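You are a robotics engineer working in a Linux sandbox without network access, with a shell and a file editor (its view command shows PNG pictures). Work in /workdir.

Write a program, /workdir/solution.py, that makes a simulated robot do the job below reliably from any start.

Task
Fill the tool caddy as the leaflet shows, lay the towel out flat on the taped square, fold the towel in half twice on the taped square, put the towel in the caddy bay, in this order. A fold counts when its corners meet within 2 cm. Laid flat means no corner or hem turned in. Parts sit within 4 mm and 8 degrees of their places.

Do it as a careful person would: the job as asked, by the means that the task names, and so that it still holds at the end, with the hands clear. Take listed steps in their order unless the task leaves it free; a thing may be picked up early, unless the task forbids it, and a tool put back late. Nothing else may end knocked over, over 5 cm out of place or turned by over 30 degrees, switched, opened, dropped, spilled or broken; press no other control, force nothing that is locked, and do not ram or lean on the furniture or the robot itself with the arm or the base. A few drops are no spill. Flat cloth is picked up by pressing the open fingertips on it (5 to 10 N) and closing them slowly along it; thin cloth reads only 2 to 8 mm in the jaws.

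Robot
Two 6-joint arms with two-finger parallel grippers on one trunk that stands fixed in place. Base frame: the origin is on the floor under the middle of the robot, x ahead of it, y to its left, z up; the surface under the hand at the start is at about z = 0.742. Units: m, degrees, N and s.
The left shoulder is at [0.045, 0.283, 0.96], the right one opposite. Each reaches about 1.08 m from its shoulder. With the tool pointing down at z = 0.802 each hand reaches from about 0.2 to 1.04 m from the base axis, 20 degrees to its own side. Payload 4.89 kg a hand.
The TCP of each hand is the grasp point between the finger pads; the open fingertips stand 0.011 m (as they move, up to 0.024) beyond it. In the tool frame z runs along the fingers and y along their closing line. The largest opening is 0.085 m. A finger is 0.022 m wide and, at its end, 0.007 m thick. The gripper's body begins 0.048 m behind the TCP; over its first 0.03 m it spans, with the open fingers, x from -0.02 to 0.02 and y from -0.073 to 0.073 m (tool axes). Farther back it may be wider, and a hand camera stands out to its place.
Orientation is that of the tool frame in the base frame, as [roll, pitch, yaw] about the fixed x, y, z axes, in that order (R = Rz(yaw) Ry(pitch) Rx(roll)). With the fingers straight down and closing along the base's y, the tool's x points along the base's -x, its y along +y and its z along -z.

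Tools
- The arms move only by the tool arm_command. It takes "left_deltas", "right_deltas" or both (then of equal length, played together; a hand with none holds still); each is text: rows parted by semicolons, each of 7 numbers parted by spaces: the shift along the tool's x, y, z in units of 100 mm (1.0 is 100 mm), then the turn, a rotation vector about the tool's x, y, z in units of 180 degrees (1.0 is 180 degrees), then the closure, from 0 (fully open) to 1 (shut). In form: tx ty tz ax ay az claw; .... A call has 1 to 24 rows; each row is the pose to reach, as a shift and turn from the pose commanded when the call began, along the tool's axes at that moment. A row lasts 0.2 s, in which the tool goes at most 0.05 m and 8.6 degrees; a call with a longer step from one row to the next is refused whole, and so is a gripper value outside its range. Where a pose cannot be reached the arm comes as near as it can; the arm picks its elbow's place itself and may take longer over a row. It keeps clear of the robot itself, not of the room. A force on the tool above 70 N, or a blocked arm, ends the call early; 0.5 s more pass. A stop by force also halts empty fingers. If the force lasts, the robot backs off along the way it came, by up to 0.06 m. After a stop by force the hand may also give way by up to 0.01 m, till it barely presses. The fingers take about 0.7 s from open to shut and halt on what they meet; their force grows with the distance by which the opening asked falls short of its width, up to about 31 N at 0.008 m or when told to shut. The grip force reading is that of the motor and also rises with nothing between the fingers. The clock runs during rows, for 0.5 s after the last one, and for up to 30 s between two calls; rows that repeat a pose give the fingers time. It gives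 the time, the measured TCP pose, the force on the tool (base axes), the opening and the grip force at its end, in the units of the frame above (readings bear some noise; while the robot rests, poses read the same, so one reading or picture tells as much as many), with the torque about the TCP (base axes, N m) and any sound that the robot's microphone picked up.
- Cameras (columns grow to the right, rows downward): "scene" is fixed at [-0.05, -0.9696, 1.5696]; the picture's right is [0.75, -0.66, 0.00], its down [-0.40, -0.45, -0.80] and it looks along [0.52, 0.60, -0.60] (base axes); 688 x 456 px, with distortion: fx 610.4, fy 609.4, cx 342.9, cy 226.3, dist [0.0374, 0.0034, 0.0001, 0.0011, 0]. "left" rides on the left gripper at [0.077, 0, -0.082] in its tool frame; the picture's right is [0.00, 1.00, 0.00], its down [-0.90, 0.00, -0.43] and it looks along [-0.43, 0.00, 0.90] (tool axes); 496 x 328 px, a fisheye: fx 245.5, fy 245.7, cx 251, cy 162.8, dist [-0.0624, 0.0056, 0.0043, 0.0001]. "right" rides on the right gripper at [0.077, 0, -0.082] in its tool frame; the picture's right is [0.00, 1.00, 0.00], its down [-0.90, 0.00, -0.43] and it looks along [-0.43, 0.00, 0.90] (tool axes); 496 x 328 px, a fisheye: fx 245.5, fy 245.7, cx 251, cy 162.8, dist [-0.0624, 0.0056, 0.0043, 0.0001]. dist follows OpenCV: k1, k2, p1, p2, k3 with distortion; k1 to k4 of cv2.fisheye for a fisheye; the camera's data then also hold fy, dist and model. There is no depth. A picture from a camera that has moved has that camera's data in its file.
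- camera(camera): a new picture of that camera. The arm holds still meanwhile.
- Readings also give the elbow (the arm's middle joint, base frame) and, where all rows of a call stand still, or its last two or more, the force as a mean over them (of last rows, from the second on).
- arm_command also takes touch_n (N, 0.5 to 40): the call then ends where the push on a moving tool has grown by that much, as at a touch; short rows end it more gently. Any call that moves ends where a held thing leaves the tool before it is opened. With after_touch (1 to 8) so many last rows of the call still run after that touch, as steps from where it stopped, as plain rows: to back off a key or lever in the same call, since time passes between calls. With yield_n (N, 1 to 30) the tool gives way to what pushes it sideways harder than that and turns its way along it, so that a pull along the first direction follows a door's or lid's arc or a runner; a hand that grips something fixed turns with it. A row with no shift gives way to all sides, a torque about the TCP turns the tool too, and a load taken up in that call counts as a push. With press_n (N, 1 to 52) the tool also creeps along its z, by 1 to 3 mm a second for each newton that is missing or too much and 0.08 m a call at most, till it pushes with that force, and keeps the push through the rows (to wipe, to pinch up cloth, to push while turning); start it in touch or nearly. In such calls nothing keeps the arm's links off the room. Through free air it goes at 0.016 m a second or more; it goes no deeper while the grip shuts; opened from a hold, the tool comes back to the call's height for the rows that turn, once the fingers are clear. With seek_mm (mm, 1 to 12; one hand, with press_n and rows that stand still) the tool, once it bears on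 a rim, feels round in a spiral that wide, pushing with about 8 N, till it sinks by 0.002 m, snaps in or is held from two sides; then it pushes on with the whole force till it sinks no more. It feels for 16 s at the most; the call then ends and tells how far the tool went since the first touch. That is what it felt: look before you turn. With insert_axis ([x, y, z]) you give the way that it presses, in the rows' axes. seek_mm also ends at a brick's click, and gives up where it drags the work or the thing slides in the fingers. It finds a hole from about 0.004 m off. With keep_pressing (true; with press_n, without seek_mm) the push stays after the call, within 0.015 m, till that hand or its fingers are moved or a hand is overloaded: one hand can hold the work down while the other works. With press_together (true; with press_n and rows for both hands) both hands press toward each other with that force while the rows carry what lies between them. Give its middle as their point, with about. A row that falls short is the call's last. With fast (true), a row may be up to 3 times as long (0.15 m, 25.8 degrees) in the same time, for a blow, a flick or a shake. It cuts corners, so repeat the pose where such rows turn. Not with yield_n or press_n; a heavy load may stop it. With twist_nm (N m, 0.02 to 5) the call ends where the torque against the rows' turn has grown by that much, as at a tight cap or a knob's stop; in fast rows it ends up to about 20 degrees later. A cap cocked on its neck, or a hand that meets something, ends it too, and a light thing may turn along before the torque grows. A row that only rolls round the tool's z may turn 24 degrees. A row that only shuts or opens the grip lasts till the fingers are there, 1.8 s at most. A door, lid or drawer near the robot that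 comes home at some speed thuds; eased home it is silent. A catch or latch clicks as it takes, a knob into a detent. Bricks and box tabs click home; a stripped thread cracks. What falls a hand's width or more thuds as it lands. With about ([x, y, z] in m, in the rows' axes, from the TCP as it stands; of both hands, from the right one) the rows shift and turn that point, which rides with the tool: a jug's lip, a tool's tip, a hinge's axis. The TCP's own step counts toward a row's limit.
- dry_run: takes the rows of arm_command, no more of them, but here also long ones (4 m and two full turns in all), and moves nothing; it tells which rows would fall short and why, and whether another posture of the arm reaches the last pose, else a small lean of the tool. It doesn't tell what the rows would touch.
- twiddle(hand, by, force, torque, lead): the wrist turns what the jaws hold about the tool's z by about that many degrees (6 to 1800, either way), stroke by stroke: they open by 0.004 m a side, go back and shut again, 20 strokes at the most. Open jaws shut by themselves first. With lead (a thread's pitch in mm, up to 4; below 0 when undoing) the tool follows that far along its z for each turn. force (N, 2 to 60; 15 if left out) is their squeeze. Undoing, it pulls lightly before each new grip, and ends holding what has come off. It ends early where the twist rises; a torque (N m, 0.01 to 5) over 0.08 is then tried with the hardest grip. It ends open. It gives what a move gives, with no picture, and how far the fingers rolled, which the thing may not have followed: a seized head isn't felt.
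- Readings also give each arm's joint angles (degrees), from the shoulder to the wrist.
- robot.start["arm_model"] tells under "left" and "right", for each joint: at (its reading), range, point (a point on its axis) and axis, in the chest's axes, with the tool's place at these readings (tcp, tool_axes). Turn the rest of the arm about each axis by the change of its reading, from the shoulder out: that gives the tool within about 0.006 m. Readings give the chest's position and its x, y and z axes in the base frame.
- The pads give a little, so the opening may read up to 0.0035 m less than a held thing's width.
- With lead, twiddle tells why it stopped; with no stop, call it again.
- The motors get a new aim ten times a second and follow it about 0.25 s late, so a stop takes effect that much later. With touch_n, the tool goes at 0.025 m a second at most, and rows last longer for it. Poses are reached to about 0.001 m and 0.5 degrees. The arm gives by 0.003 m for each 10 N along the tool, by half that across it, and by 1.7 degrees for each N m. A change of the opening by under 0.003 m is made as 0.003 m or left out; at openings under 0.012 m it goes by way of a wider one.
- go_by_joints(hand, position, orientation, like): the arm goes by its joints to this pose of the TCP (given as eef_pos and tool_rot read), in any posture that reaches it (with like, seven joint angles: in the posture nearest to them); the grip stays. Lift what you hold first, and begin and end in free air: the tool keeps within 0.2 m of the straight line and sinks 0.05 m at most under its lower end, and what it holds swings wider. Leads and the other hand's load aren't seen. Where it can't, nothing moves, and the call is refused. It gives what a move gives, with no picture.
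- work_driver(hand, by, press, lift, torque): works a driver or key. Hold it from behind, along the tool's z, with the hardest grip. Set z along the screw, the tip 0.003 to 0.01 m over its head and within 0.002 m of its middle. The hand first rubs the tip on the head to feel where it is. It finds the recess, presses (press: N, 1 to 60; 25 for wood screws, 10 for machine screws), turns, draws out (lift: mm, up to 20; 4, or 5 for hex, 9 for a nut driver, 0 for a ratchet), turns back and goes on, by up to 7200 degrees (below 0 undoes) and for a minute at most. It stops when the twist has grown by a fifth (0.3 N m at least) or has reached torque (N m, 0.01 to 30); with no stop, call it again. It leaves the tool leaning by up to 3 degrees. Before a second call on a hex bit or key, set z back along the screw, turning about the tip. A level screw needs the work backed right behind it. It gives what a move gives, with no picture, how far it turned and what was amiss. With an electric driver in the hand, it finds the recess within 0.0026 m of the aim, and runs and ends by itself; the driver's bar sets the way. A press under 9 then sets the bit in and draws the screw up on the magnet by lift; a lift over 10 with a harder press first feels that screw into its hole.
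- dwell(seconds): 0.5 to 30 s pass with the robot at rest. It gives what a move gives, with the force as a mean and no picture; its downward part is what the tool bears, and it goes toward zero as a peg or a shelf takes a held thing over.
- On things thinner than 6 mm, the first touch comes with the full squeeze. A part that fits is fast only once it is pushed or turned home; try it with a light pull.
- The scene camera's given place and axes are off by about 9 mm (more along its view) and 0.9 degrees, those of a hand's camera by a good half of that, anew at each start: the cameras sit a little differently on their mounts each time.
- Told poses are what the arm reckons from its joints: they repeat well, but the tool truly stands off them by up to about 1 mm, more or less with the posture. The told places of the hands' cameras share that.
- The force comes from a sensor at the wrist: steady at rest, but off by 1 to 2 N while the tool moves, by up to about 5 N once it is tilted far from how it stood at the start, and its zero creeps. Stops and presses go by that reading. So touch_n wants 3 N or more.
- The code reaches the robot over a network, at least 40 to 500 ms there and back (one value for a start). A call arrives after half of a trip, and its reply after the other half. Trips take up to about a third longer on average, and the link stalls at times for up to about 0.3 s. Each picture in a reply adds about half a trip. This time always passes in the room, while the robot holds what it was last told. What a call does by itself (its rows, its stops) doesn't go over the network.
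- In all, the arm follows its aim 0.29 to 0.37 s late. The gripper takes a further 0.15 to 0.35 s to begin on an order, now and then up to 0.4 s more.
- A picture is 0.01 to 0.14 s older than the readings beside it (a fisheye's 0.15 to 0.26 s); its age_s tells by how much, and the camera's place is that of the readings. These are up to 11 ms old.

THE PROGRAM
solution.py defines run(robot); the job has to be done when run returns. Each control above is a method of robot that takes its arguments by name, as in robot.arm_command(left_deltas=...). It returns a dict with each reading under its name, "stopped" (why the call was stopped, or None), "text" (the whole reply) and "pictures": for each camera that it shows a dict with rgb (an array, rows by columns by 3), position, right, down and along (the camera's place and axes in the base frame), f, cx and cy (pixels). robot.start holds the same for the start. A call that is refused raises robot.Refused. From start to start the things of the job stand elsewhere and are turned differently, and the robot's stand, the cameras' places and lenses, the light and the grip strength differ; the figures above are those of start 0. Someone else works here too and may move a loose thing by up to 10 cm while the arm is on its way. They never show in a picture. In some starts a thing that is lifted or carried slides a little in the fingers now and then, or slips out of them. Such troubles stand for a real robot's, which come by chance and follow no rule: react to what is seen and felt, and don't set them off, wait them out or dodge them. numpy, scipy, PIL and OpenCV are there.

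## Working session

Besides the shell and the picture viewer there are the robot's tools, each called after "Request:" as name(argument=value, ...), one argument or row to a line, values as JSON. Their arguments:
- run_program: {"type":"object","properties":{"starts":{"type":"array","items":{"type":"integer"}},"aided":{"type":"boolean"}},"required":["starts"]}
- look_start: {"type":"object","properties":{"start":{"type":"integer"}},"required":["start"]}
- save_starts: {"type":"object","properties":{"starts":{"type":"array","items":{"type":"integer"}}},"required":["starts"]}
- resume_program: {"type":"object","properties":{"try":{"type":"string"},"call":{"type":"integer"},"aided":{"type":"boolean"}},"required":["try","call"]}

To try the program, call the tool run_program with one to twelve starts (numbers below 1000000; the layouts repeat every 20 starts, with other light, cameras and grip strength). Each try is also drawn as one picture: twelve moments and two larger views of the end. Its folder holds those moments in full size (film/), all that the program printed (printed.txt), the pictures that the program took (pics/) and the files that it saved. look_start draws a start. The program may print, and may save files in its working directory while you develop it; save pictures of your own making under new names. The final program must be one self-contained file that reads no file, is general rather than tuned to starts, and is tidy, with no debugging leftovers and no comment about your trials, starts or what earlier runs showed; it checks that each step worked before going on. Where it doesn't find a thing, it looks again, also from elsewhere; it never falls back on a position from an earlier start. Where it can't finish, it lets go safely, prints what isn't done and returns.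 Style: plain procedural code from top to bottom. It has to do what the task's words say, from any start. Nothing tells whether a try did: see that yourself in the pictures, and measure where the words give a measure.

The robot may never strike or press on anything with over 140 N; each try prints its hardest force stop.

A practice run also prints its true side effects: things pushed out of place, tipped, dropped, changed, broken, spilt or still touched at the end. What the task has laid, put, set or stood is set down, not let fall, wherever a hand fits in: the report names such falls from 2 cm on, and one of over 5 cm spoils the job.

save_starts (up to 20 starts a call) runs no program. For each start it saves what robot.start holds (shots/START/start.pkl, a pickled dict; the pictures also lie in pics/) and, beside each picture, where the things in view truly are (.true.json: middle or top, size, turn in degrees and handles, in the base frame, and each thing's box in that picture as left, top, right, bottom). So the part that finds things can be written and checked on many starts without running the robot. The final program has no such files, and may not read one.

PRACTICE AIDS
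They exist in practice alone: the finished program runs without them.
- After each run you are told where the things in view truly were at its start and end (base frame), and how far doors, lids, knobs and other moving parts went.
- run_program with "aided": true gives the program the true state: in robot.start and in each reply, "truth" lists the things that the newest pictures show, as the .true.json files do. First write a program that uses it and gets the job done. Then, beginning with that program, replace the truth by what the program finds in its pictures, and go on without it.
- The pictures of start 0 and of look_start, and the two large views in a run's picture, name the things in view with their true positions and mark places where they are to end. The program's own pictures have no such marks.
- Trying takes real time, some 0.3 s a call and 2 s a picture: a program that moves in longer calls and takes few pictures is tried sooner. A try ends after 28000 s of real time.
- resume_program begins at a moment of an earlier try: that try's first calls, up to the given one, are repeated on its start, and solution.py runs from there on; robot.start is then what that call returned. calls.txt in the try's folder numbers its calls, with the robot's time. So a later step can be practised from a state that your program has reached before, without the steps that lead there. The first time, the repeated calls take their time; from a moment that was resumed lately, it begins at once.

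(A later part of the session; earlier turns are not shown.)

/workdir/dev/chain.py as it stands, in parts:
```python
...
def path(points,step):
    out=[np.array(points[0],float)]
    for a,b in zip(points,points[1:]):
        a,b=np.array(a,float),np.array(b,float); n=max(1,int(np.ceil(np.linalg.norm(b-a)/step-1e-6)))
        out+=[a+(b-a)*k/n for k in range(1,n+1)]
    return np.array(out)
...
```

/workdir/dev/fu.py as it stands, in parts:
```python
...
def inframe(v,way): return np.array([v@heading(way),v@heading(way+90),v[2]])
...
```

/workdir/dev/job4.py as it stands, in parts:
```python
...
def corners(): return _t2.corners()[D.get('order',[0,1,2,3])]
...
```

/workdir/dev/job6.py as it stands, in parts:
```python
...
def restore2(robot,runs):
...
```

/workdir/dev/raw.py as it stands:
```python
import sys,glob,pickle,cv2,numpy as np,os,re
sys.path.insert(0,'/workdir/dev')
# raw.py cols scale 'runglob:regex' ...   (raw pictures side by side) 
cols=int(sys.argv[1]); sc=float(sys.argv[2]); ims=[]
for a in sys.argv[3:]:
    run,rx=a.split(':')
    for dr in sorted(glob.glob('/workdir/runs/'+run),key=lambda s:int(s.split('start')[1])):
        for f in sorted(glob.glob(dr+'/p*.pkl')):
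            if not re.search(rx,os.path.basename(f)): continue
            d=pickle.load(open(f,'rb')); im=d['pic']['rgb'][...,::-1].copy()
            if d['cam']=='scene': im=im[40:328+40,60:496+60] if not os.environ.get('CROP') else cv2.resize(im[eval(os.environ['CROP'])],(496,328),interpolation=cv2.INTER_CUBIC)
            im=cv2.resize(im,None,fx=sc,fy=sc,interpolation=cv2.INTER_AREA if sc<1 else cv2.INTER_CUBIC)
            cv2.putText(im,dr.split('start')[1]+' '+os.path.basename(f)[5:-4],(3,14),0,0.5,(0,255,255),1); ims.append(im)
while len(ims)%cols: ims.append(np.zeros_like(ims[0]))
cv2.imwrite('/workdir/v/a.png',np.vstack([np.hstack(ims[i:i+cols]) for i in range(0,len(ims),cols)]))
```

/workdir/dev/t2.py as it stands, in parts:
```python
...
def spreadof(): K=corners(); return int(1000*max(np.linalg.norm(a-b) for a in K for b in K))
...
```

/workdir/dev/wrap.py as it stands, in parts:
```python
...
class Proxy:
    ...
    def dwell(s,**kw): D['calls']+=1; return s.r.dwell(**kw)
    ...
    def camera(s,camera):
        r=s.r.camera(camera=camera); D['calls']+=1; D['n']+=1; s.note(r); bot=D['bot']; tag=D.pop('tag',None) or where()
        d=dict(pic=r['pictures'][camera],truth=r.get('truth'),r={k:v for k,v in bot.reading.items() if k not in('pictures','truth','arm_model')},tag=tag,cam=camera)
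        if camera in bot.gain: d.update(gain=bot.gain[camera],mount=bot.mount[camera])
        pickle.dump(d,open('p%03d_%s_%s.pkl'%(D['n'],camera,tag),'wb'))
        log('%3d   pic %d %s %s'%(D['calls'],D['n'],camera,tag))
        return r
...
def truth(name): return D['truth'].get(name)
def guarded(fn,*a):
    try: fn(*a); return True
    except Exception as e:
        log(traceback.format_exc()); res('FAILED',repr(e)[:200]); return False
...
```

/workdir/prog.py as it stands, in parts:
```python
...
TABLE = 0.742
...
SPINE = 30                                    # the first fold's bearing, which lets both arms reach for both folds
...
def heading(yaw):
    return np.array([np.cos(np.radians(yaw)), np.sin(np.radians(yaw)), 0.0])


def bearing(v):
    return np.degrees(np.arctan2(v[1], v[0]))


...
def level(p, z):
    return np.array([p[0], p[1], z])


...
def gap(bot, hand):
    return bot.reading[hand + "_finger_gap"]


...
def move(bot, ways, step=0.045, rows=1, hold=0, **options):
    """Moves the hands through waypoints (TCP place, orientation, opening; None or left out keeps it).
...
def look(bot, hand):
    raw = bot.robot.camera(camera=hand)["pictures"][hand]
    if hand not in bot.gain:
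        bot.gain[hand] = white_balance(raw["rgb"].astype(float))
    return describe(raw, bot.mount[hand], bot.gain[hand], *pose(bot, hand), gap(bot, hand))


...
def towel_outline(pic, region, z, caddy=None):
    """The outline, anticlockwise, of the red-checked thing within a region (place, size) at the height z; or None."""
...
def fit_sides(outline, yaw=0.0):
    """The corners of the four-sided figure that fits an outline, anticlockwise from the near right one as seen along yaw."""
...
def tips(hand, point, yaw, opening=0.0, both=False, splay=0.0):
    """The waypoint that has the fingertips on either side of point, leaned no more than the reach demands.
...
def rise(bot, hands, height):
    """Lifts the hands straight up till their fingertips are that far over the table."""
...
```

```bash
cd /workdir/dev; cat > job7.py <<'EOF'
import sys; sys.path.insert(0,'/workdir/dev')
from job6 import *
def shot(bot,tag,way,origin,cams=('left',)):
    D['tag']=tag
    for c in cams: D['tag']=tag; bot.robot.camera(camera=c)
    K=corners(); s='%-6s c1%s '%(tag,mm(inframe(K[1]-origin,way)))+' '.join(mm(inframe(K[i]-K[1],way)) for i in (2,3,0))+' S%d g%d top%d'%(spreadof(),1e4*gap(bot,'left'),1000*(truth('towel')['top_z']-TABLE)); res(s); print(s)
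def twice_state(robot,runs):
    bot=restore2(robot,runs); bot.folds=2; pic=look(bot,'left')
    return bot,towel_outline(pic,((*pic.position[:2],0),(0.7,0.7)),TABLE+0.002,bot.caddy)
def gather_test(bot,o,a,b,turn=0,opening=0.085,press=12,lift=0.09,unpress=10,final=None):
    q=fit_sides(o,SPINE); first=bearing(q[2]-q[1])-90; p=q[1]-a*heading(first)+b*heading(first+90); yaw=first-90+turn; h='left'
    org=level(corners()[1],TABLE)
    move(bot,{h:[tips(h,p+0.06*Z,yaw,opening,True)]},hold=2); shot(bot,'before',first,org)
    move(bot,{h:[tips(h,p+z*Z,yaw,opening,True) for z in (0.03,0.014,0.008,0.006)]},hold=2)
    move(bot,{h:[()]},rows=5,press_n=press)
    w=np.linspace(opening,0.02,int((opening-0.02)/0.0033)+1)
    move(bot,{h:[(None,None,x) for x in [*w[1:],0.0,0.0]]},hold=2,press_n=press)
    bot.reading=bot.robot.dwell(seconds=0.7); shot(bot,'pinch',first,org)
    move(bot,{h:[tips(h,p+lift*Z,yaw,0,True)]},step=0.02,hold=4); shot(bot,'lift',first,org,('left','scene'))
    move(bot,{h:[tips(h,p+z*Z,yaw,0,True) for z in (0.04,0.02,0.007)]},step=0.015,hold=2)
    move(bot,{h:[()]},rows=4,press_n=unpress); shot(bot,'down',first,org)
    w=np.linspace(0.016,final or opening,int(((final or opening)-0.016)/0.0036)+1)
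    move(bot,{h:[(None,None,x) for x in w]},hold=3,press_n=unpress)
    rise(bot,[h],0.10); move(bot,{h:[()]},hold=2); shot(bot,'after',first,org)
EOF
cat > ../solution.py <<'EOF'
import sys; sys.path.insert(0,'/workdir/dev')
from job7 import *
def go(robot):
    bot,o=twice_state(robot,'071*'); print(bot.source)
    gather_test(bot,o,0.065,0.075)
def run(robot): guarded(go,robot)
EOF
```

```text
(no output)
```

Request:
resume_program(
  try="071_start430",
  call=116,
  aided=true,
)

```text
start 430: the program ran to its end; ended at 223 s after 19 calls; force stops 0; side effects: none; picture: runs/081_start430/film.png
truly, at the start (base frame, m): tool caddy middle [0.629, -0.278, 0.756], turned -94.0 degrees; agate mortar middle [0.527, -0.475, 0.761], turned -90.0 degrees; brass sieve middle [0.6, -0.475, 0.76], turned -90.0 degrees; agate pestle middle [0.658, -0.475, 0.783], turned -90.0 degrees; powder brush middle [0.709, -0.475, 0.797], turned -90.0 degrees; micro spatula middle [0.76, -0.475, 0.802], turned -90.0 degrees; towel middle [0.677, 0.07, 0.758], its own corners [[0.62, 0.022, 0.743], [0.6, 0.106, 0.754], [0.714, 0.229, 0.743], [0.776, -0.017, 0.743]], 36% lying open; taped square top [0.7, 0.11, 0.742], turned -90.0 degrees; caddy bay top [0.593, -0.275, 0.746], turned -94.0 degrees; white drying tray middle [0.64, -0.475, 0.754], turned -90.0 degrees; grinding kit leaflet middle [0.972, -0.339, 0.875], turned -87.0 degrees
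truly, at the end (base frame, m): tool caddy middle [0.629, -0.278, 0.756], turned -94.0 degrees; agate mortar middle [0.527, -0.475, 0.761], turned -90.0 degrees; brass sieve middle [0.6, -0.475, 0.76], turned -90.0 degrees; agate pestle middle [0.658, -0.475, 0.783], turned -90.0 degrees; powder brush middle [0.709, -0.475, 0.797], turned -90.0 degrees; micro spatula middle [0.76, -0.475, 0.802], turned -90.0 degrees; towel middle [0.741, 0.116, 0.746], its own corners [[0.843, 0.082, 0.755], [0.843, 0.081, 0.743], [0.847, 0.086, 0.744], [0.85, 0.088, 0.751]], 27% lying open; taped square top [0.7, 0.11, 0.742], turned -90.0 degrees; caddy bay top [0.593, -0.275, 0.746], turned -94.0 degrees; white drying tray middle [0.64, -0.475, 0.754], turned -90.0 degrees
071_start430
before c1[0,0,1] [6,2,1] [12,2,8] [3,3,13] S14 g852 top22
pinch  c1[-2,0,1] [7,2,1] [12,3,7] [5,1,7] S14 g680 top24
lift   c1[-2,-2,1] [6,2,1] [10,1,8] [1,1,11] S12 g0 top22
down   c1[-2,-2,1] [7,1,1] [11,1,9] [0,0,13] S13 g0 top22
after  c1[-1,-3,1] [6,2,1] [10,1,8] [1,1,12] S12 g848 top22
```

```bash
cd /workdir/dev; python3 raw.py 3 0.9 '081*:(before|pinch|lift|down|after|scene)'
```

```text
(no output)
```

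View /workdir/v/a.png

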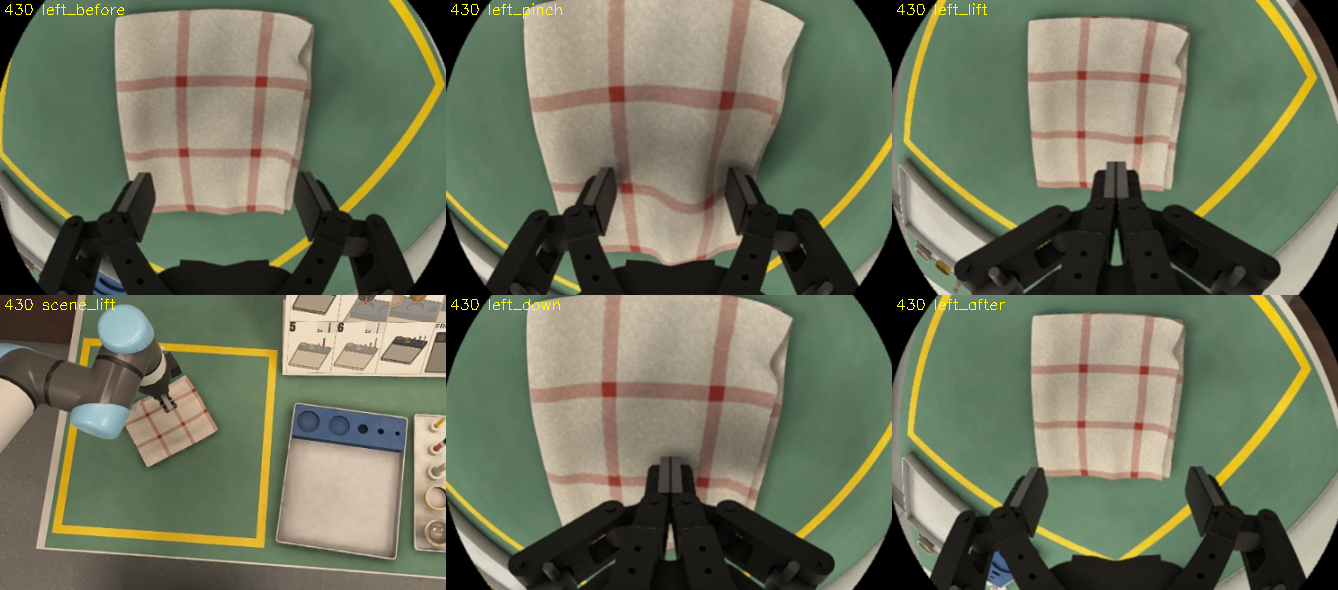

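```bash
cd /workdir; grep -n "^def \|^class " prog.py; wc prog.py; cat dev/job7.py
```

```text
55:class Unfinished(Exception):
59:class Blocked(Unfinished):
63:class Spoiled(Exception):
69:def unit(v):
73:def heading(yaw):
77:def bearing(v):
81:def nearest(angle, to, period=360):
85:def level(p, z):
89:def placed(place, points):
94:def relative(place, points):
99:def down(yaw, pitch=0.0):
104:def finger_length(gap):
110:def arm_stretch(hand, p, turn):
120:def leaned(hand, p, turn, limit=0.80):
132:def pose(bot, hand):
137:def gap(bot, hand):
141:def leg(hand, start, goal, count):
151:def row_count(path, step):
157:def plan_rows(bot, ways, step, rows):
175:def move(bot, ways, step=0.045, rows=1, hold=0, **options):
198:def travel(bot, ways, **how):
208:def hop(bot, hand, p, turn, opening=None, height=0.90):
221:def project(pic, points):
230:def sample(pic, image, points):
235:def remounted(pic, error):
242:def white_balance(rgb):
250:def ramp(v, low, high):
254:def describe(raw, error, gain, tcp, turn, opening):
283:def look(bot, hand):
290:def look_from(bot, hand, eye, yaw, pitch=0.0, opening=None):
298:def grid(place, size, cell, z):
305:def within(points, middle, size):
309:def match(pic, pattern, around, span, yaws, z, cell):
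334:def circle(radius, z, count=48):
339:def rectangle(size, z, spacing=0.004, corner=0.01):
350:def fit_outline(pic, image, outline, place, reaches):
375:def fit_mount(sightings, place):
398:def caddy_pattern(points):
407:def tray_pattern(points):
413:def find_caddy(pic, known=None):
421:def shows_caddy(pic, caddy):
425:def find_hole(pic, caddy, part):
436:def sight_holes(pic, caddy):
443:def find_tray(pic, known=None):
454:def find_bowl(pic, part, around, span, foot):
470:def is_seated(pic, caddy, part):
480:def search(bot, find, what):
489:def placing_yaw(caddy):
494:def calibrate_right(bot):
516:def locate_part(bot, part):
539:def holds(bot, part):
543:def carry_part(bot, part, way, **how):
551:def let_go_of_part(bot, part):
556:def pick_part(bot, part):
572:def locate_hole(bot, part):
588:def insert_part(bot, part, foot):
613:def square_blade(bot, part):
621:def check_seat(bot, part):
631:def seat_part(bot, part):
645:def return_part(bot, part):
653:def fill_caddy(bot):
666:def follow_caddy(bot):
679:def square_pattern(points):
683:def find_square(pic):
688:def sight_tape(pic, square):
702:def calibrate_left(bot):
721:def towel_outline(pic, region, z, caddy=None):
740:def fit_sides(outline, yaw=0.0):
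754:def resampled(outline):
762:def find_corners(outline):
782:def rate_hem(outline, first, second, favoured):
801:def hem_grips(outline, hem):
812:def can_pinch(hand, grip, caddy):
822:def find_hem(bot, outline):
835:def area(outline):
839:def measure(outline, yaw):
849:def is_oblong(outline):
853:def lies_flat(bot, outline):
864:def curled_corners(bot, outline):
879:def is_folded(outline, folds):
888:def lies_in_bay(bot):
896:def still_there(bot, hand, outline, point):
906:def cloth_share(bot, hand, middle, yaw, size):
913:def sight_corner(bot, hand, expected, inward):
921:def park_right(bot):
931:def view_towel(bot, middle, height):
942:def find_towel(bot, expected, height):
959:def tips(hand, point, yaw, opening=0.0, both=False, splay=0.0):
977:def fingertips(bot, hand):
982:def rise(bot, hands, height):
992:def load(bot, hand):
999:def press_evenly(bot, hands, span):
1017:def pinch_spot(grip, bite):
1023:def hover(bot, grips, bite):
1035:def touch_down(bot, grips, bite, thickness):
1046:def pinch(bot, grips, bite, layers):
1069:def reach_edge(bot, outline, grips, bite):
1076:def take_edge(bot, outline, grips, bite, layers=None):
1081:def carry(bot, ways, **how):
1088:def edge_grips(ends, facing, insets):
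1096:def held_width(bot):
1100:def hold_poses(grips, stations):
1106:def let_go_of_edge(bot, grips, pull):
1112:def pat(bot, grips, edge, out, width, ahead, backs=(0.03, 0.016)):
1121:def set_down(bot):
1137:def draw_out(bot, outline, hem, hands):
1149:def lay_down(bot, grips, facing, width):
1172:def lay_out(bot, outline, hem):
1179:def spread(bot, outline):
1193:def uncurl(bot, outline):
1209:def folding_spot(bot):
1216:def sight_free_hem(bot, middle, out):
1226:def fold_first(bot, outline):
1262:def fold_second(bot, outline):
1294:def put_down_stack(bot, grips, end, out):
1302:def stow(bot, outline):
1327:def next_step(bot, outline):
1341:def put_towel_away(bot):
1359:def start(robot):
1366:def run(robot):
 1376  9051 69633 prog.py
import sys; sys.path.insert(0,'/workdir/dev')
from job6 import *
def shot(bot,tag,way,origin,cams=('left',)):
    D['tag']=tag
    for c in cams: D['tag']=tag; bot.robot.camera(camera=c)
    K=corners(); s='%-6s c1%s '%(tag,mm(inframe(K[1]-origin,way)))+' '.join(mm(inframe(K[i]-K[1],way)) for i in (2,3,0))+' S%d g%d top%d'%(spreadof(),1e4*gap(bot,'left'),1000*(truth('towel')['top_z']-TABLE)); res(s); print(s)
def twice_state(robot,runs):
    bot=restore2(robot,runs); bot.folds=2; pic=look(bot,'left')
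    return bot,towel_outline(pic,((*pic.position[:2],0),(0.7,0.7)),TABLE+0.002,bot.caddy)
def gather_test(bot,o,a,b,turn=0,opening=0.085,press=12,lift=0.09,unpress=10,final=None):
    q=fit_sides(o,SPINE); first=bearing(q[2]-q[1])-90; p=q[1]-a*heading(first)+b*heading(first+90); yaw=first-90+turn; h='left'
    org=level(corners()[1],TABLE)
    move(bot,{h:[tips(h,p+0.06*Z,yaw,opening,True)]},hold=2); shot(bot,'before',first,org)
    move(bot,{h:[tips(h,p+z*Z,yaw,opening,True) for z in (0.03,0.014,0.008,0.006)]},hold=2)
    move(bot,{h:[()]},rows=5,press_n=press)
    w=np.linspace(opening,0.02,int((opening-0.02)/0.0033)+1)
    move(bot,{h:[(None,None,x) for x in [*w[1:],0.0,0.0]]},hold=2,press_n=press)
    bot.reading=bot.robot.dwell(seconds=0.7); shot(bot,'pinch',first,org)
    move(bot,{h:[tips(h,p+lift*Z,yaw,0,True)]},step=0.02,hold=4); shot(bot,'lift',first,org,('left','scene'))
    move(bot,{h:[tips(h,p+z*Z,yaw,0,True) for z in (0.04,0.02,0.007)]},step=0.015,hold=2)
    move(bot,{h:[()]},rows=4,press_n=unpress); shot(bot,'down',first,org)
    w=np.linspace(0.016,final or opening,int(((final or opening)-0.016)/0.0036)+1)
    move(bot,{h:[(None,None,x) for x in w]},hold=3,press_n=unpress)
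    rise(bot,[h],0.10); move(bot,{h:[()]},hold=2); shot(bot,'after',first,org)
```

```bash
cd /workdir; sed -n 1,54p prog.py; sed -n 955,1376p prog.py
```

```text
"""Fills the tool caddy, lays the towel flat, folds it twice and puts it in the caddy's bay."""
from itertools import permutations
from types import SimpleNamespace

import cv2
import numpy as np
from scipy.ndimage import gaussian_filter1d, map_coordinates, minimum_filter1d
from scipy.optimize import least_squares
from scipy.spatial.transform import Rotation

JOB = ("filling the caddy", "laying the towel flat", "the first fold", "the second fold", "putting the towel in the bay")

# Lengths are in metres and angles in degrees. The place of a thing on the table is (x, y, yaw).
X, Y, Z = np.eye(3)
HANDS = ("left", "right")
SIDES = {"left": 1, "right": -1}
SHOULDERS = {"left": np.array([0.06, 0.42, 0.96]), "right": np.array([0.06, -0.42, 0.96])}
TABLE = 0.742
OPEN = 0.085
CAMERA = np.array([0.077, 0.0, -0.082])      # in the tool frame
TABLE_COLOUR = np.array([0.51, 0.685, 0.60])  # where white is (1, 1, 1)

# The caddy's frame lies in the middle of its block; the bay is at -x and the holes run along y.
BLOCK_TOP = 0.770
BLOCK_SIZE = (0.074, 0.244)
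CADDY_MIDDLE, CADDY_SIZE = -0.115, (0.310, 0.250)
BAY_MIDDLE, BAY_SIZE, BAY_FLOOR = -0.152, (0.228, 0.242), 0.746
# The tray's frame lies in its middle; the parts stand along x.
TRAY_SIZE, TRAY_RIM, TRAY_FLOOR = (0.300, 0.085), 0.7545, 0.746
BOWL_RADIUS = 0.0238                          # inside the rim of the mortar and of the sieve
CARRY_HEIGHT = 0.865                          # of a carried part's foot: over the tallest standing part
SQUARE, TAPE = 0.458, 0.019                   # the taped square's outer side, and the tape's width

TOWEL = (0.350, 0.290)
CELL = 0.0015                                 # of the maps of the table on which the towel is traced
THICKNESS = {0: 0.0, 1: 0.0013, 2: 0.002, 4: 0.0034}  # of so many layers under a fingertip
PRESS = 7                                     # of the fingertips on cloth, in N
BITE, INSET = 0.033, 0.036                    # how far from its edge and from its corner the towel is pinched
STACK_BITE = 0.060                            # deep enough for the lowest of four layers, too short for it to pleat
DEEPER = 0.005                                # what is added to a bite after it has missed a layer
EMPTY, ONE_LAYER = 0.0007, 0.0033             # the most that shut jaws read with no cloth, and with one layer pinched up
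SPINE = 30                                    # the first fold's bearing, which lets both arms reach for both folds

# In the leaflet's order. stand: x on the tray; hole, bore, floor: y, radius and bottom of its hole;
# grip: the TCP's height over its foot; width: what the jaws read; turn: the hand's yaw on the tray;
# colour: of a tall part's shaft (the two bowls have none).
PARTS = [SimpleNamespace(**dict(zip("name colour height stand hole bore floor grip width turn".split(), row))) for row in (
    ("mortar", None, 0.030, -0.113, 0.0894, 0.0247, 0.760, 0.036, 0.058, 0),
    ("sieve", None, 0.028, -0.040, 0.0218, 0.0228, 0.762, 0.037, 0.050, 0),
    ("pestle", "white", 0.074, 0.018, -0.0304, 0.0108, 0.748, 0.064, 0.014, 0),
    ("brush", "red", 0.102, 0.069, -0.0693, 0.0067, 0.748, 0.064, 0.012, 0),
    ("spatula", "yellow", 0.112, 0.120, -0.1053, 0.0045, 0.748, 0.069, 0.008, 90))]




# ---------------------------------------------------------------- handling cloth

def tips(hand, point, yaw, opening=0.0, both=False, splay=0.0):
    """The waypoint that has the fingertips on either side of point, leaned no more than the reach demands.

    With both, the hand leans only in the way that keeps both fingertips at one height.
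    With splay, it leans that much toward its camera's side to begin with.
    """
    def stretch(turn):
        return arm_stretch(hand, point - 0.022 * turn.apply(Z), turn)

    axis = heading(yaw + 90) if both else heading(bearing(point - SHOULDERS[hand]) + 90)
    for angle in range(46):
        turn = min((Rotation.from_rotvec(side * angle * axis, degrees=True) * down(yaw, splay) for side in (1, -1)), key=stretch)
        if stretch(turn) < 0.80:
            break
    low = 0.011 * abs(turn.apply(X)[2]) + (opening / 2 + 0.007) * abs(turn.apply(Y)[2])
    return point - finger_length(opening) * turn.apply(Z) + low * Z, turn, opening


def fingertips(bot, hand):
    tcp, turn = pose(bot, hand)
    return tcp + finger_length(gap(bot, hand)) * turn.apply(Z)


def rise(bot, hands, height):
    """Lifts the hands straight up till their fingertips are that far over the table."""
    ways = {}
    for hand in hands:
        tcp, turn = pose(bot, hand)
        tcp[2] = max(tcp[2], TABLE + height + 0.024)
        ways[hand] = [(tcp, turn)]
    travel(bot, ways, step=0.03)


def load(bot, hand):
    """The force on a hand along its fingers, and the torque about the line between its fingertips' middles."""
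    turn = pose(bot, hand)[1]
    force, torque = (turn.inv().apply(bot.reading[hand + name]) for name in ("_ft_force", "_torque"))
    return np.array([force[2], torque[0] + 0.022 * force[1]])


def press_evenly(bot, hands, span):
    """Presses the open fingertips down, rolling each hand until both of them bear."""
    idle = {hand: load(bot, hand) for hand in hands}
    rolls = dict.fromkeys(hands, 0.0)
    for _ in range(7):
        move(bot, {hand: [(None, pose(bot, hand)[1] * Rotation.from_euler("x", rolls[hand], degrees=True))]
                   for hand in hands}, hold=2, press_n=PRESS)
        for hand in hands:
            force, torque = load(bot, hand) - idle[hand]
            uneven = np.clip(torque / (max(-force, 4.0) * span / 2), -1, 1)
            if abs(uneven) < 0.5:
                rolls[hand] = 0.0
            else:
                rolls[hand] = np.clip(2 * rolls[hand], -1.6, 1.6) if uneven * rolls[hand] > 0 else 0.4 * uneven
        if not any(rolls.values()):
            return


def pinch_spot(grip, bite):
    """The point between the open fingertips for pinching an edge, and their opening."""
    opening = bite + 0.016
    return grip.point - (bite - opening / 2) * heading(grip.out), opening


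def hover(bot, grips, bite):
    """Brings the open fingers over the edge points to be pinched."""
    rise(bot, grips, 0.10)
    ways = {}
    for hand, grip in grips.items():
        point, opening = pinch_spot(grip, bite)
        above = tips(hand, level(point, 0.90 if hand == "right" else 0.85), grip.yaw, opening, False, grip.splay)
        halfway = (pose(bot, hand)[0] + above[0]) / 2, down(nearest(grip.yaw, -90 * SIDES[hand]) / 2 + 20 * (hand == "right"))
        ways[hand] = [halfway, above, tips(hand, point + 0.05 * Z, grip.yaw, opening, True, grip.splay)]
    travel(bot, ways, hold=2)


def touch_down(bot, grips, bite, thickness):
    """Lowers the hovering fingers to either side of an edge, rolled so that the inner one is thickness higher."""
    ways = {}
    for hand, grip in grips.items():
        point, opening = pinch_spot(grip, bite)
        roll = Rotation.from_rotvec(thickness / (opening + 0.007) * heading(grip.out + 90))
        way = [tips(hand, point + z * Z, grip.yaw, opening, True, grip.splay) for z in (0.03, 0.012, 0.005, 0.003)]
        ways[hand] = [(p, roll * turn) for p, turn, _ in way]
    move(bot, ways, hold=3)


def pinch(bot, grips, bite, layers):
    """Presses the hovering fingers down and closes them, the inner one standing so many layers higher (None: unknown).

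    The inner finger keeps its place, and the hand rolls so that the outer one stays down.
    """
    opening, press = bite + 0.016, 9 if layers == 4 else PRESS
    touch_down(bot, grips, bite, THICKNESS[1 if layers is None else layers])
    if layers is None:
        press_evenly(bot, grips, opening + 0.007)
    else:
        move(bot, {hand: [()] for hand in grips}, rows=5, press_n=press)
    widths, ways = np.linspace(opening, 0.02, int((opening - 0.02) / 0.0033) + 1), {hand: [] for hand in grips}
    for hand, grip in grips.items():
        tcp, turn = pose(bot, hand)
        for reached, asked in zip([*widths, 0.008], [*widths[1:], 0.0, 0.0]):
            roll = 0.85 * turn.apply(Y)[2] * (1 - (opening + 0.007) / (max(reached, 0.02) + 0.007))
            ways[hand].append((tcp - (opening - reached) / 2 * heading(grip.out), turn * Rotation.from_rotvec(roll * X), asked))
    move(bot, ways, hold=3, press_n=press)
    bot.reading = bot.robot.dwell(seconds=1.0)
    if min(gap(bot, hand) for hand in grips) < EMPTY:
        raise Spoiled("the fingers closed without the towel")


def reach_edge(bot, outline, grips, bite):
    """Brings the fingers over the towel's edge and makes sure that it has not been moved meanwhile."""
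    hover(bot, grips, bite)
    if not all(still_there(bot, hand, outline, grip.point) for hand, grip in grips.items()):
        raise Spoiled("the towel is not where it was seen")


def take_edge(bot, outline, grips, bite, layers=None):
    reach_edge(bot, outline, grips, bite)
    pinch(bot, grips, bite, layers)


def carry(bot, ways, **how):
    """A move with the towel in the hands, which has to keep it there."""
    move(bot, ways, **how)
    if bot.reading["stopped"] and "touch_n" not in how or min(gap(bot, hand) for hand in ways) < EMPTY:
        raise Spoiled("the towel slipped from the fingers")


def edge_grips(ends, facing, insets):
    """Grips for both hands on the edge between ends; facing is 1 where it faces away from the robot, else -1."""
    line = bearing(ends["left"] - ends["right"])
    return {hand: SimpleNamespace(point=level(ends[hand] - side * insets[hand] * heading(line), TABLE), splay=0,
                                  out=line - 90 * facing, side=side * facing, yaw=line - 90 - 90 * side)
            for hand, side in SIDES.items()}


def held_width(bot):
    return np.linalg.norm(fingertips(bot, "left") - fingertips(bot, "right"))


def hold_poses(grips, stations):
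    """Waypoints for the hands that hold one edge. A station is (its middle, the bearing of its outside, their distance)."""
    return {hand: [tips(hand, middle + grip.side * width / 2 * heading(out + 90), grip.yaw + out - grip.out, splay=grip.splay)
                   for middle, out, width in stations] for hand, grip in grips.items()}


def let_go_of_edge(bot, grips, pull):
    """Opens the hands with a last pull, so that the pinched edge springs open and sinks down without a pleat."""
    move(bot, {hand: [(pose(bot, hand)[0] + pull, None, 0.05)] for hand in grips}, hold=3)
    rise(bot, grips, 0.07)


def pat(bot, grips, edge, out, width, ahead, backs=(0.03, 0.016)):
    """Pats the ridge that a pinch has left flat with the closed fingers, toward the edge, whose middle is given."""
    for back in backs:
        move(bot, hold_poses(grips, [(edge - back * ahead + 0.05 * Z, out, width)]), step=0.025, hold=3)
        move(bot, hold_poses(grips, [(edge + (0.003 - back) * ahead + 0.010 * Z, out, width)]), step=0.01, hold=2)
        move(bot, {hand: [(pose(bot, hand)[0] + 0.003 * ahead,)] for hand in grips}, rows=3, hold=3, press_n=PRESS)
        rise(bot, grips, 0.05)


def set_down(bot):
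    """Lays what the hands still hold of the towel down on the square, trailing it, and lifts them clear."""
    hands = [hand for hand in HANDS if bot.opening[hand] == 0]
    if any(gap(bot, hand) > 0.0005 for hand in hands):
        held = np.mean([fingertips(bot, hand) for hand in hands], axis=0)
        way = [level(held, TABLE + 0.025)]
        if held[2] > TABLE + 0.09:
            way = placed(bot.square, [(-0.12, 0, held[2]), (0.10, 0, TABLE + 0.025)])
        move(bot, {hand: [(pose(bot, hand)[0] + point - held,) for point in way] for hand in hands}, step=0.03)
        move(bot, {hand: [(None, None, 0.05)] for hand in hands}, hold=3)
    rise(bot, HANDS, 0.10)


# ---------------------------------------------------------------- the towel's steps
# Each returns where the towel should lie afterwards, and from how high it is to be looked at.

def draw_out(bot, outline, hem, hands):
    """Drags ends of a hem outward under a fingertip each, from beneath the fold that lies on them."""
    reach_edge(bot, outline, hem.grips, 0.009)
    grips = {hand: hem.grips[hand] for hand in hands}
    touch_down(bot, grips, 0.009, 0.0)
    move(bot, {hand: [()] for hand in grips}, rows=4, press_n=4)
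    move(bot, {hand: [(pose(bot, hand)[0] + 0.045 * heading(grip.out),)] for hand, grip in grips.items()},
         step=0.005, press_n=4)
    rise(bot, HANDS, 0.07)
    return outline.mean(axis=0) + 0.02 * X, 0.38


def lay_down(bot, grips, facing, width):
    """Hangs the towel from the hem that both hands hold, pulls that taut and lays the towel on the square.

    It comes down in one shallow sweep, so that the free hem trails behind and cannot turn under.
    """
    middle, ahead = placed(bot.square, [np.clip(0.56 - bot.square[0], -0.015, 0.022), 0.03, TABLE]), facing * X

    def stations(width, *steps):
        points = np.array([middle + forward * ahead + height * Z for forward, height in steps])
        points[:, 0] = points[:, 0].clip(0.27, 0.87)
        return hold_poses(grips, [(point, 90 - 90 * facing, width) for point in points])

    bot.folds, bot.creases, bot.favoured = 0, bot.creases + 1, -facing
    carry(bot, stations(width - 0.025, (-0.235, 0.36)), step=0.04, hold=1)
    carry(bot, stations(TOWEL[0] - 2 * INSET, (-0.235, 0.36)), step=0.002, touch_n=3)
    width = held_width(bot) - 0.005
    carry(bot, stations(width, (-0.235, 0.335)), step=0.015, hold=1)
    carry(bot, stations(width, (-0.13, 0.31), (-0.03, 0.23), (0.03, 0.16), (0.055, 0.14)), step=0.14, hold=3, fast=True)
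    carry(bot, stations(width, (0.118, 0.06), (0.133, 0.025)), step=0.025)
    let_go_of_edge(bot, grips, 0.025 * ahead)
    return middle, 0.48


def lay_out(bot, outline, hem):
    """Takes the towel by a hem and lays it out. A small bite takes only the top layer of a towel that is folded."""
    take_edge(bot, outline, hem.grips, 0.022 if bot.folds else BITE)
    carry(bot, {hand: [(pose(bot, hand)[0] + 0.06 * Z,)] for hand in HANDS}, step=0.03)
    return lay_down(bot, hem.grips, hem.facing, hem.length - 2 * INSET)


def spread(bot, outline):
    """One step toward a flat towel: frees the ends of a heap's best hem if they look covered, or else lays it out."""
    hem = find_hem(bot, outline)
    covered = [hand for hand in HANDS if hem.ends[hand].score < 0.59]
    try:
        if covered and not bot.creases and not bot.drawn_out:
            bot.drawn_out = True
            return draw_out(bot, outline, hem, covered)
        return lay_out(bot, outline, hem)
    except Blocked:
        bot.blocked.append(hem.points)
        raise


def uncurl(bot, outline):
    """Bends near corners that stand up back down: pinches up a ridge just behind each of them, and pats that flat."""
    corners, inset = fit_sides(outline), 0.02
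    grips = edge_grips({"left": corners[3], "right": corners[0]}, -1, dict.fromkeys(HANDS, inset))
    out, grips = grips["left"].out, {hand: grips[hand] for hand in bot.curled}
    reach_edge(bot, outline, grips, 0.02)
    for grip in grips.values():
        grip.point = grip.point - 0.021 * heading(out)
    bot.curled, bot.creases = [], bot.creases + 1
    pinch(bot, grips, 0.02, 0)
    move(bot, {hand: [(pose(bot, hand)[0] + 0.02 * Z,)] for hand in grips}, step=0.01, hold=1)
    let_go_of_edge(bot, grips, 0.022 * heading(out))
    pat(bot, grips, (corners[0] + corners[3]) / 2, out, TOWEL[1] - 2 * inset, heading(out), (0.02,))
    return corners.mean(axis=0), 0.48


def folding_spot(bot):
    """Where the once folded towel is to lie: on the square, in easy reach and clear of the caddy."""
    x, y = bot.square[:2]
    rim = placed(bot.caddy, rectangle(CADDY_SIZE, 0.0)[0] + CADDY_MIDDLE * X)[:, 1].max()
    return np.array([np.clip(0.58, x - 0.025, x + 0.035), np.clip(rim + 0.21, y - 0.035, y + 0.035), TABLE])


def sight_free_hem(bot, middle, out):
    """The middle of the hem that lies ahead of the hands, its outside's bearing, and the hands that saw no corner on it."""
    half = {hand: side * TOWEL[1] / 2 * heading(out + 90) for hand, side in SIDES.items()}
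    ends = {hand: sight_corner(bot, hand, middle + half[hand], out - 135 * side) for hand, side in SIDES.items()}
    missed = [hand for hand in HANDS if ends[hand] is None]
    if missed:
        return next((ends[hand] - half[hand] for hand in HANDS if hand not in missed), middle), out, missed
    return (ends["left"] + ends["right"]) / 2, bearing(ends["left"] - ends["right"]) - 90, missed


def fold_first(bot, outline):
    """Lifts the flat towel by its far hem, lays its lower half down backward and brings the hem onto the free one.

    If a free corner has tucked under, it lays the towel out again, to have that corner uncurled.
    """
    corners = fit_sides(outline)
    grips = edge_grips({"left": corners[2], "right": corners[1]}, 1, dict.fromkeys(HANDS, 0.038))
    take_edge(bot, outline, grips, 0.030, 1)
    width, held = held_width(bot) + 0.002, level((fingertips(bot, "left") + fingertips(bot, "right")) / 2, TABLE)
    first, out = grips["left"].out, SPINE - 90
    spot = folding_spot(bot) + 0.075 * heading(out) + 0.01 * heading(SPINE)

    def stations(point, out, *steps):
        return [(point + ahead * heading(out) + height * Z, out, width) for ahead, height in steps]

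    way = (stations(held, first, (-0.01, 0.07), (-0.115, 0.275)) + stations(spot, (first + out) / 2, (0, 0.375))
           + stations(spot, out, (0.07, 0.375)))
    carry(bot, hold_poses(grips, way), step=0.035, hold=3)
    carry(bot, hold_poses(grips, stations(spot, out, (0.07, 0.335))), step=0.02, hold=1)
    carry(bot, hold_poses(grips, stations(spot, out, (-0.045, 0.285), (-0.125, 0.245), (-0.24, 0.14))), step=0.025, hold=3)
    hem, out, missed = sight_free_hem(bot, spot, out)
    carry(bot, hold_poses(grips, stations(hem, out, (-0.15, 0.12))), step=0.02, hold=3)
    hem, out, missed_again = sight_free_hem(bot, hem, out)
    if bot.creases < 4 and set(missed) & set(missed_again):
        bot.curled = [hand for hand in missed if hand in missed_again]
        way = stations(hem, out, (-0.07, 0.375)) + stations(spot, out / 2, (-0.1, 0.375))
        carry(bot, hold_poses(grips, way), step=0.035)
        return lay_down(bot, grips, 1, width)
    hem = hem + 0.004 * heading(out + 90)
    carry(bot, hold_poses(grips, stations(hem, out + 2.5, (-0.105, 0.087), (-0.078, 0.05), (-0.043, 0.025))), step=0.015)
    let_go_of_edge(bot, grips, 0.025 * heading(out))
    bot.folds = 1
    pat(bot, grips, hem, out, TOWEL[1] - 0.05, heading(out))
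    return hem - TOWEL[0] / 4 * heading(out), 0.35


def fold_second(bot, outline):
    """Turns the near end of the once folded towel over onto its far end. If a layer stays behind, it puts the other back."""
    corners, bite = fit_sides(outline, SPINE), BITE + DEEPER * bot.misses
    grips = edge_grips({"left": corners[3], "right": corners[0]}, -1, {"left": 0.030, "right": 0.046})
    # The left hand leans away from the right one, as far as the trunk leaves room.
    grips["left"].splay = np.interp(np.linalg.norm((grips["left"].point - SHOULDERS["left"])[:2]), (0.325, 0.36), (12, 20))
    take_edge(bot, outline, grips, bite, 2)
    ahead, width = unit(corners[1] - corners[0]), held_width(bot)
    across, out = np.cross(Z, ahead), bearing(-ahead)
    held = level((fingertips(bot, "left") + fingertips(bot, "right")) / 2, TABLE)
    # The thicker the pinch, the more of the towel's length has gone into its creases.
    radius = np.linalg.norm(corners[1] - corners[0]) / 2 - BITE - 0.019 + gap(bot, "right")
    fold = (corners[0] + corners[1]) / 2 + ((held - corners[0]) @ across + 0.003) * across
    arc = [(fold - radius * np.cos(a) * ahead + max(0.9 * radius * np.sin(a), 0.016) * Z, out, width)
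           for a in np.radians(np.arange(20, 181, 20))]
    carry(bot, hold_poses(grips, arc[:2]), step=0.02, hold=3)
    left_behind = cloth_share(bot, "right", corners[0] + 0.012 * ahead + 0.042 * across, out, (0.010, 0.03))
    if bot.misses < 2 and (left_behind > 0.25 or gap(bot, "left") < ONE_LAYER):
        carry(bot, hold_poses(grips, [arc[0], (held + 0.025 * Z, out, width)]), step=0.015, hold=2)
        let_go_of_edge(bot, grips, -0.02 * ahead)
        pat(bot, grips, corners[0] + TOWEL[0] / 4 * across, out, 0.125, -ahead)
        bot.misses += 1
        return corners.mean(axis=0), 0.35
    carry(bot, hold_poses(grips, arc[2:]), step=0.02, hold=1)
    move(bot, {hand: [(None, None, 0.04)] for hand in HANDS}, hold=3)
    move(bot, {hand: [(pose(bot, hand)[0] + 0.04 * ahead,)] for hand in HANDS}, step=0.01)
    rise(bot, HANDS, 0.06)
    bot.folds, bot.misses = 2, 0
    pat(bot, grips, corners[1] + 0.08 * across, out, 0.12, ahead)
    return corners.mean(axis=0) + TOWEL[1] / 4 * ahead, 0.30


def put_down_stack(bot, grips, end, out):
    """Lowers the held edge of the folded towel to the point end, lets go and pats it flat up to its corners."""
    carry(bot, hold_poses(grips, [(end + 0.025 * Z, out, 0)]), step=0.015, hold=2)
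    let_go_of_edge(bot, grips, 0.02 * heading(out))
    edge = end + (STACK_BITE + 0.01) * heading(out) - 0.055 * heading(out + 90)
    pat(bot, grips, edge, out, 0, heading(out), (0.016, 0.03))


def stow(bot, outline):
    """Lifts the folded towel by its four hems and lays it into the bay. If one stays behind, it puts the others back."""
    follow_caddy(bot)
    corners, inset, bite = fit_sides(outline, SPINE), 0.075, min(STACK_BITE + DEEPER * bot.misses, OPEN - 0.016)
    first, out = bearing(corners[2] - corners[1]) - 90, nearest(bot.caddy[2], 0, 90)
    point = corners[1] + inset * heading(first + 90)
    grips = {"left": SimpleNamespace(point=point, out=first, yaw=first - 90, side=0, splay=0)}
    take_edge(bot, outline, grips, bite, 4)
    tip, back, ahead, hang = fingertips(bot, "left"), -heading(first), heading(out), TOWEL[1] / 2 - bite
    way = tip + 0.04 * Z + 0.01 * back, tip + 0.07 * Z + 0.035 * back
    carry(bot, hold_poses(grips, [(point, first, 0) for point in way]), step=0.02, hold=3)
    if cloth_share(bot, "left", corners[1] + 0.035 * back + 0.017 * heading(first + 90), first, (0.016, 0.016)) > 0.55:
        put_down_stack(bot, grips, level(tip, TABLE), first)
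        bot.misses += 1
        return corners.mean(axis=0), 0.30
    bay = placed(bot.caddy, [BAY_MIDDLE, 0, BAY_FLOOR]) - (TOWEL[0] / 4 - inset) * heading(out + 90)
    foot, lifted = bay - TOWEL[1] / 4 * ahead, tip + hang * (Z + 0.6 * back)
    way = (lifted, first, 0), (lifted + 0.07 * Z, first, 0), (foot + (hang + 0.07) * Z, out, 0)
    carry(bot, hold_poses(grips, way), step=0.025, hold=3)
    way = foot + (hang + 0.01) * Z, foot + hang * (0.55 * ahead + 0.75 * Z)
    carry(bot, hold_poses(grips, [(point, out, 0) for point in way]), step=0.015)
    put_down_stack(bot, grips, foot + hang * ahead, out)
    return None if lies_in_bay(bot) else (bot.square, 0.46)


def next_step(bot, outline):
    """The step that the towel is ready for."""
    if bot.folds == 2 and is_folded(outline, 2):
        return stow, 4
    if bot.folds >= 1 and is_folded(outline, 1):
        return fold_second, 3
    if not lies_flat(bot, outline):
        bot.curled = None
        return spread, 1
    if bot.curled is None:
        bot.curled = curled_corners(bot, outline)
    return (uncurl, 1) if bot.curled else (fold_first, 2)


def put_towel_away(bot):
    """Takes the towel through its steps. A look after each one decides whether to go on or to go back."""
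    calibrate_left(bot)
    view = placed(bot.square, [-0.07, -0.06, TABLE]), 0.35
    for _ in range(14):
        outline = find_towel(bot, *view)
        step, bot.done = next_step(bot, outline)
        try:
            view = step(bot, outline)
        except (Spoiled, Blocked) as trouble:
            print("Looking at the towel again: %s." % trouble)
            set_down(bot)
            view = bot.square, 0.46
        if view is None:
            return
    raise Unfinished("the towel would not come right")


def start(robot):
    """What is known so far."""
    return SimpleNamespace(robot=robot, reading=robot.start, gain={}, opening=dict.fromkeys(HANDS, OPEN),
                           mount={hand: np.zeros(6) for hand in HANDS}, done=0,
                           drawn_out=False, creases=0, curled=None, favoured=1, blocked=[], folds=0, misses=0)


def run(robot):
    bot = start(robot)
    try:
        fill_caddy(bot)
        bot.done = 1
        put_towel_away(bot)
        print("The caddy is filled, and the towel lies in its bay, folded twice.")
    except (Unfinished, robot.Refused) as trouble:
        print("Stopped because %s. Not done: %s." % (trouble, "; ".join(JOB[bot.done:])))
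        if any(bot.opening[hand] == 0 for hand in HANDS) and bot.done:
            set_down(bot)
```

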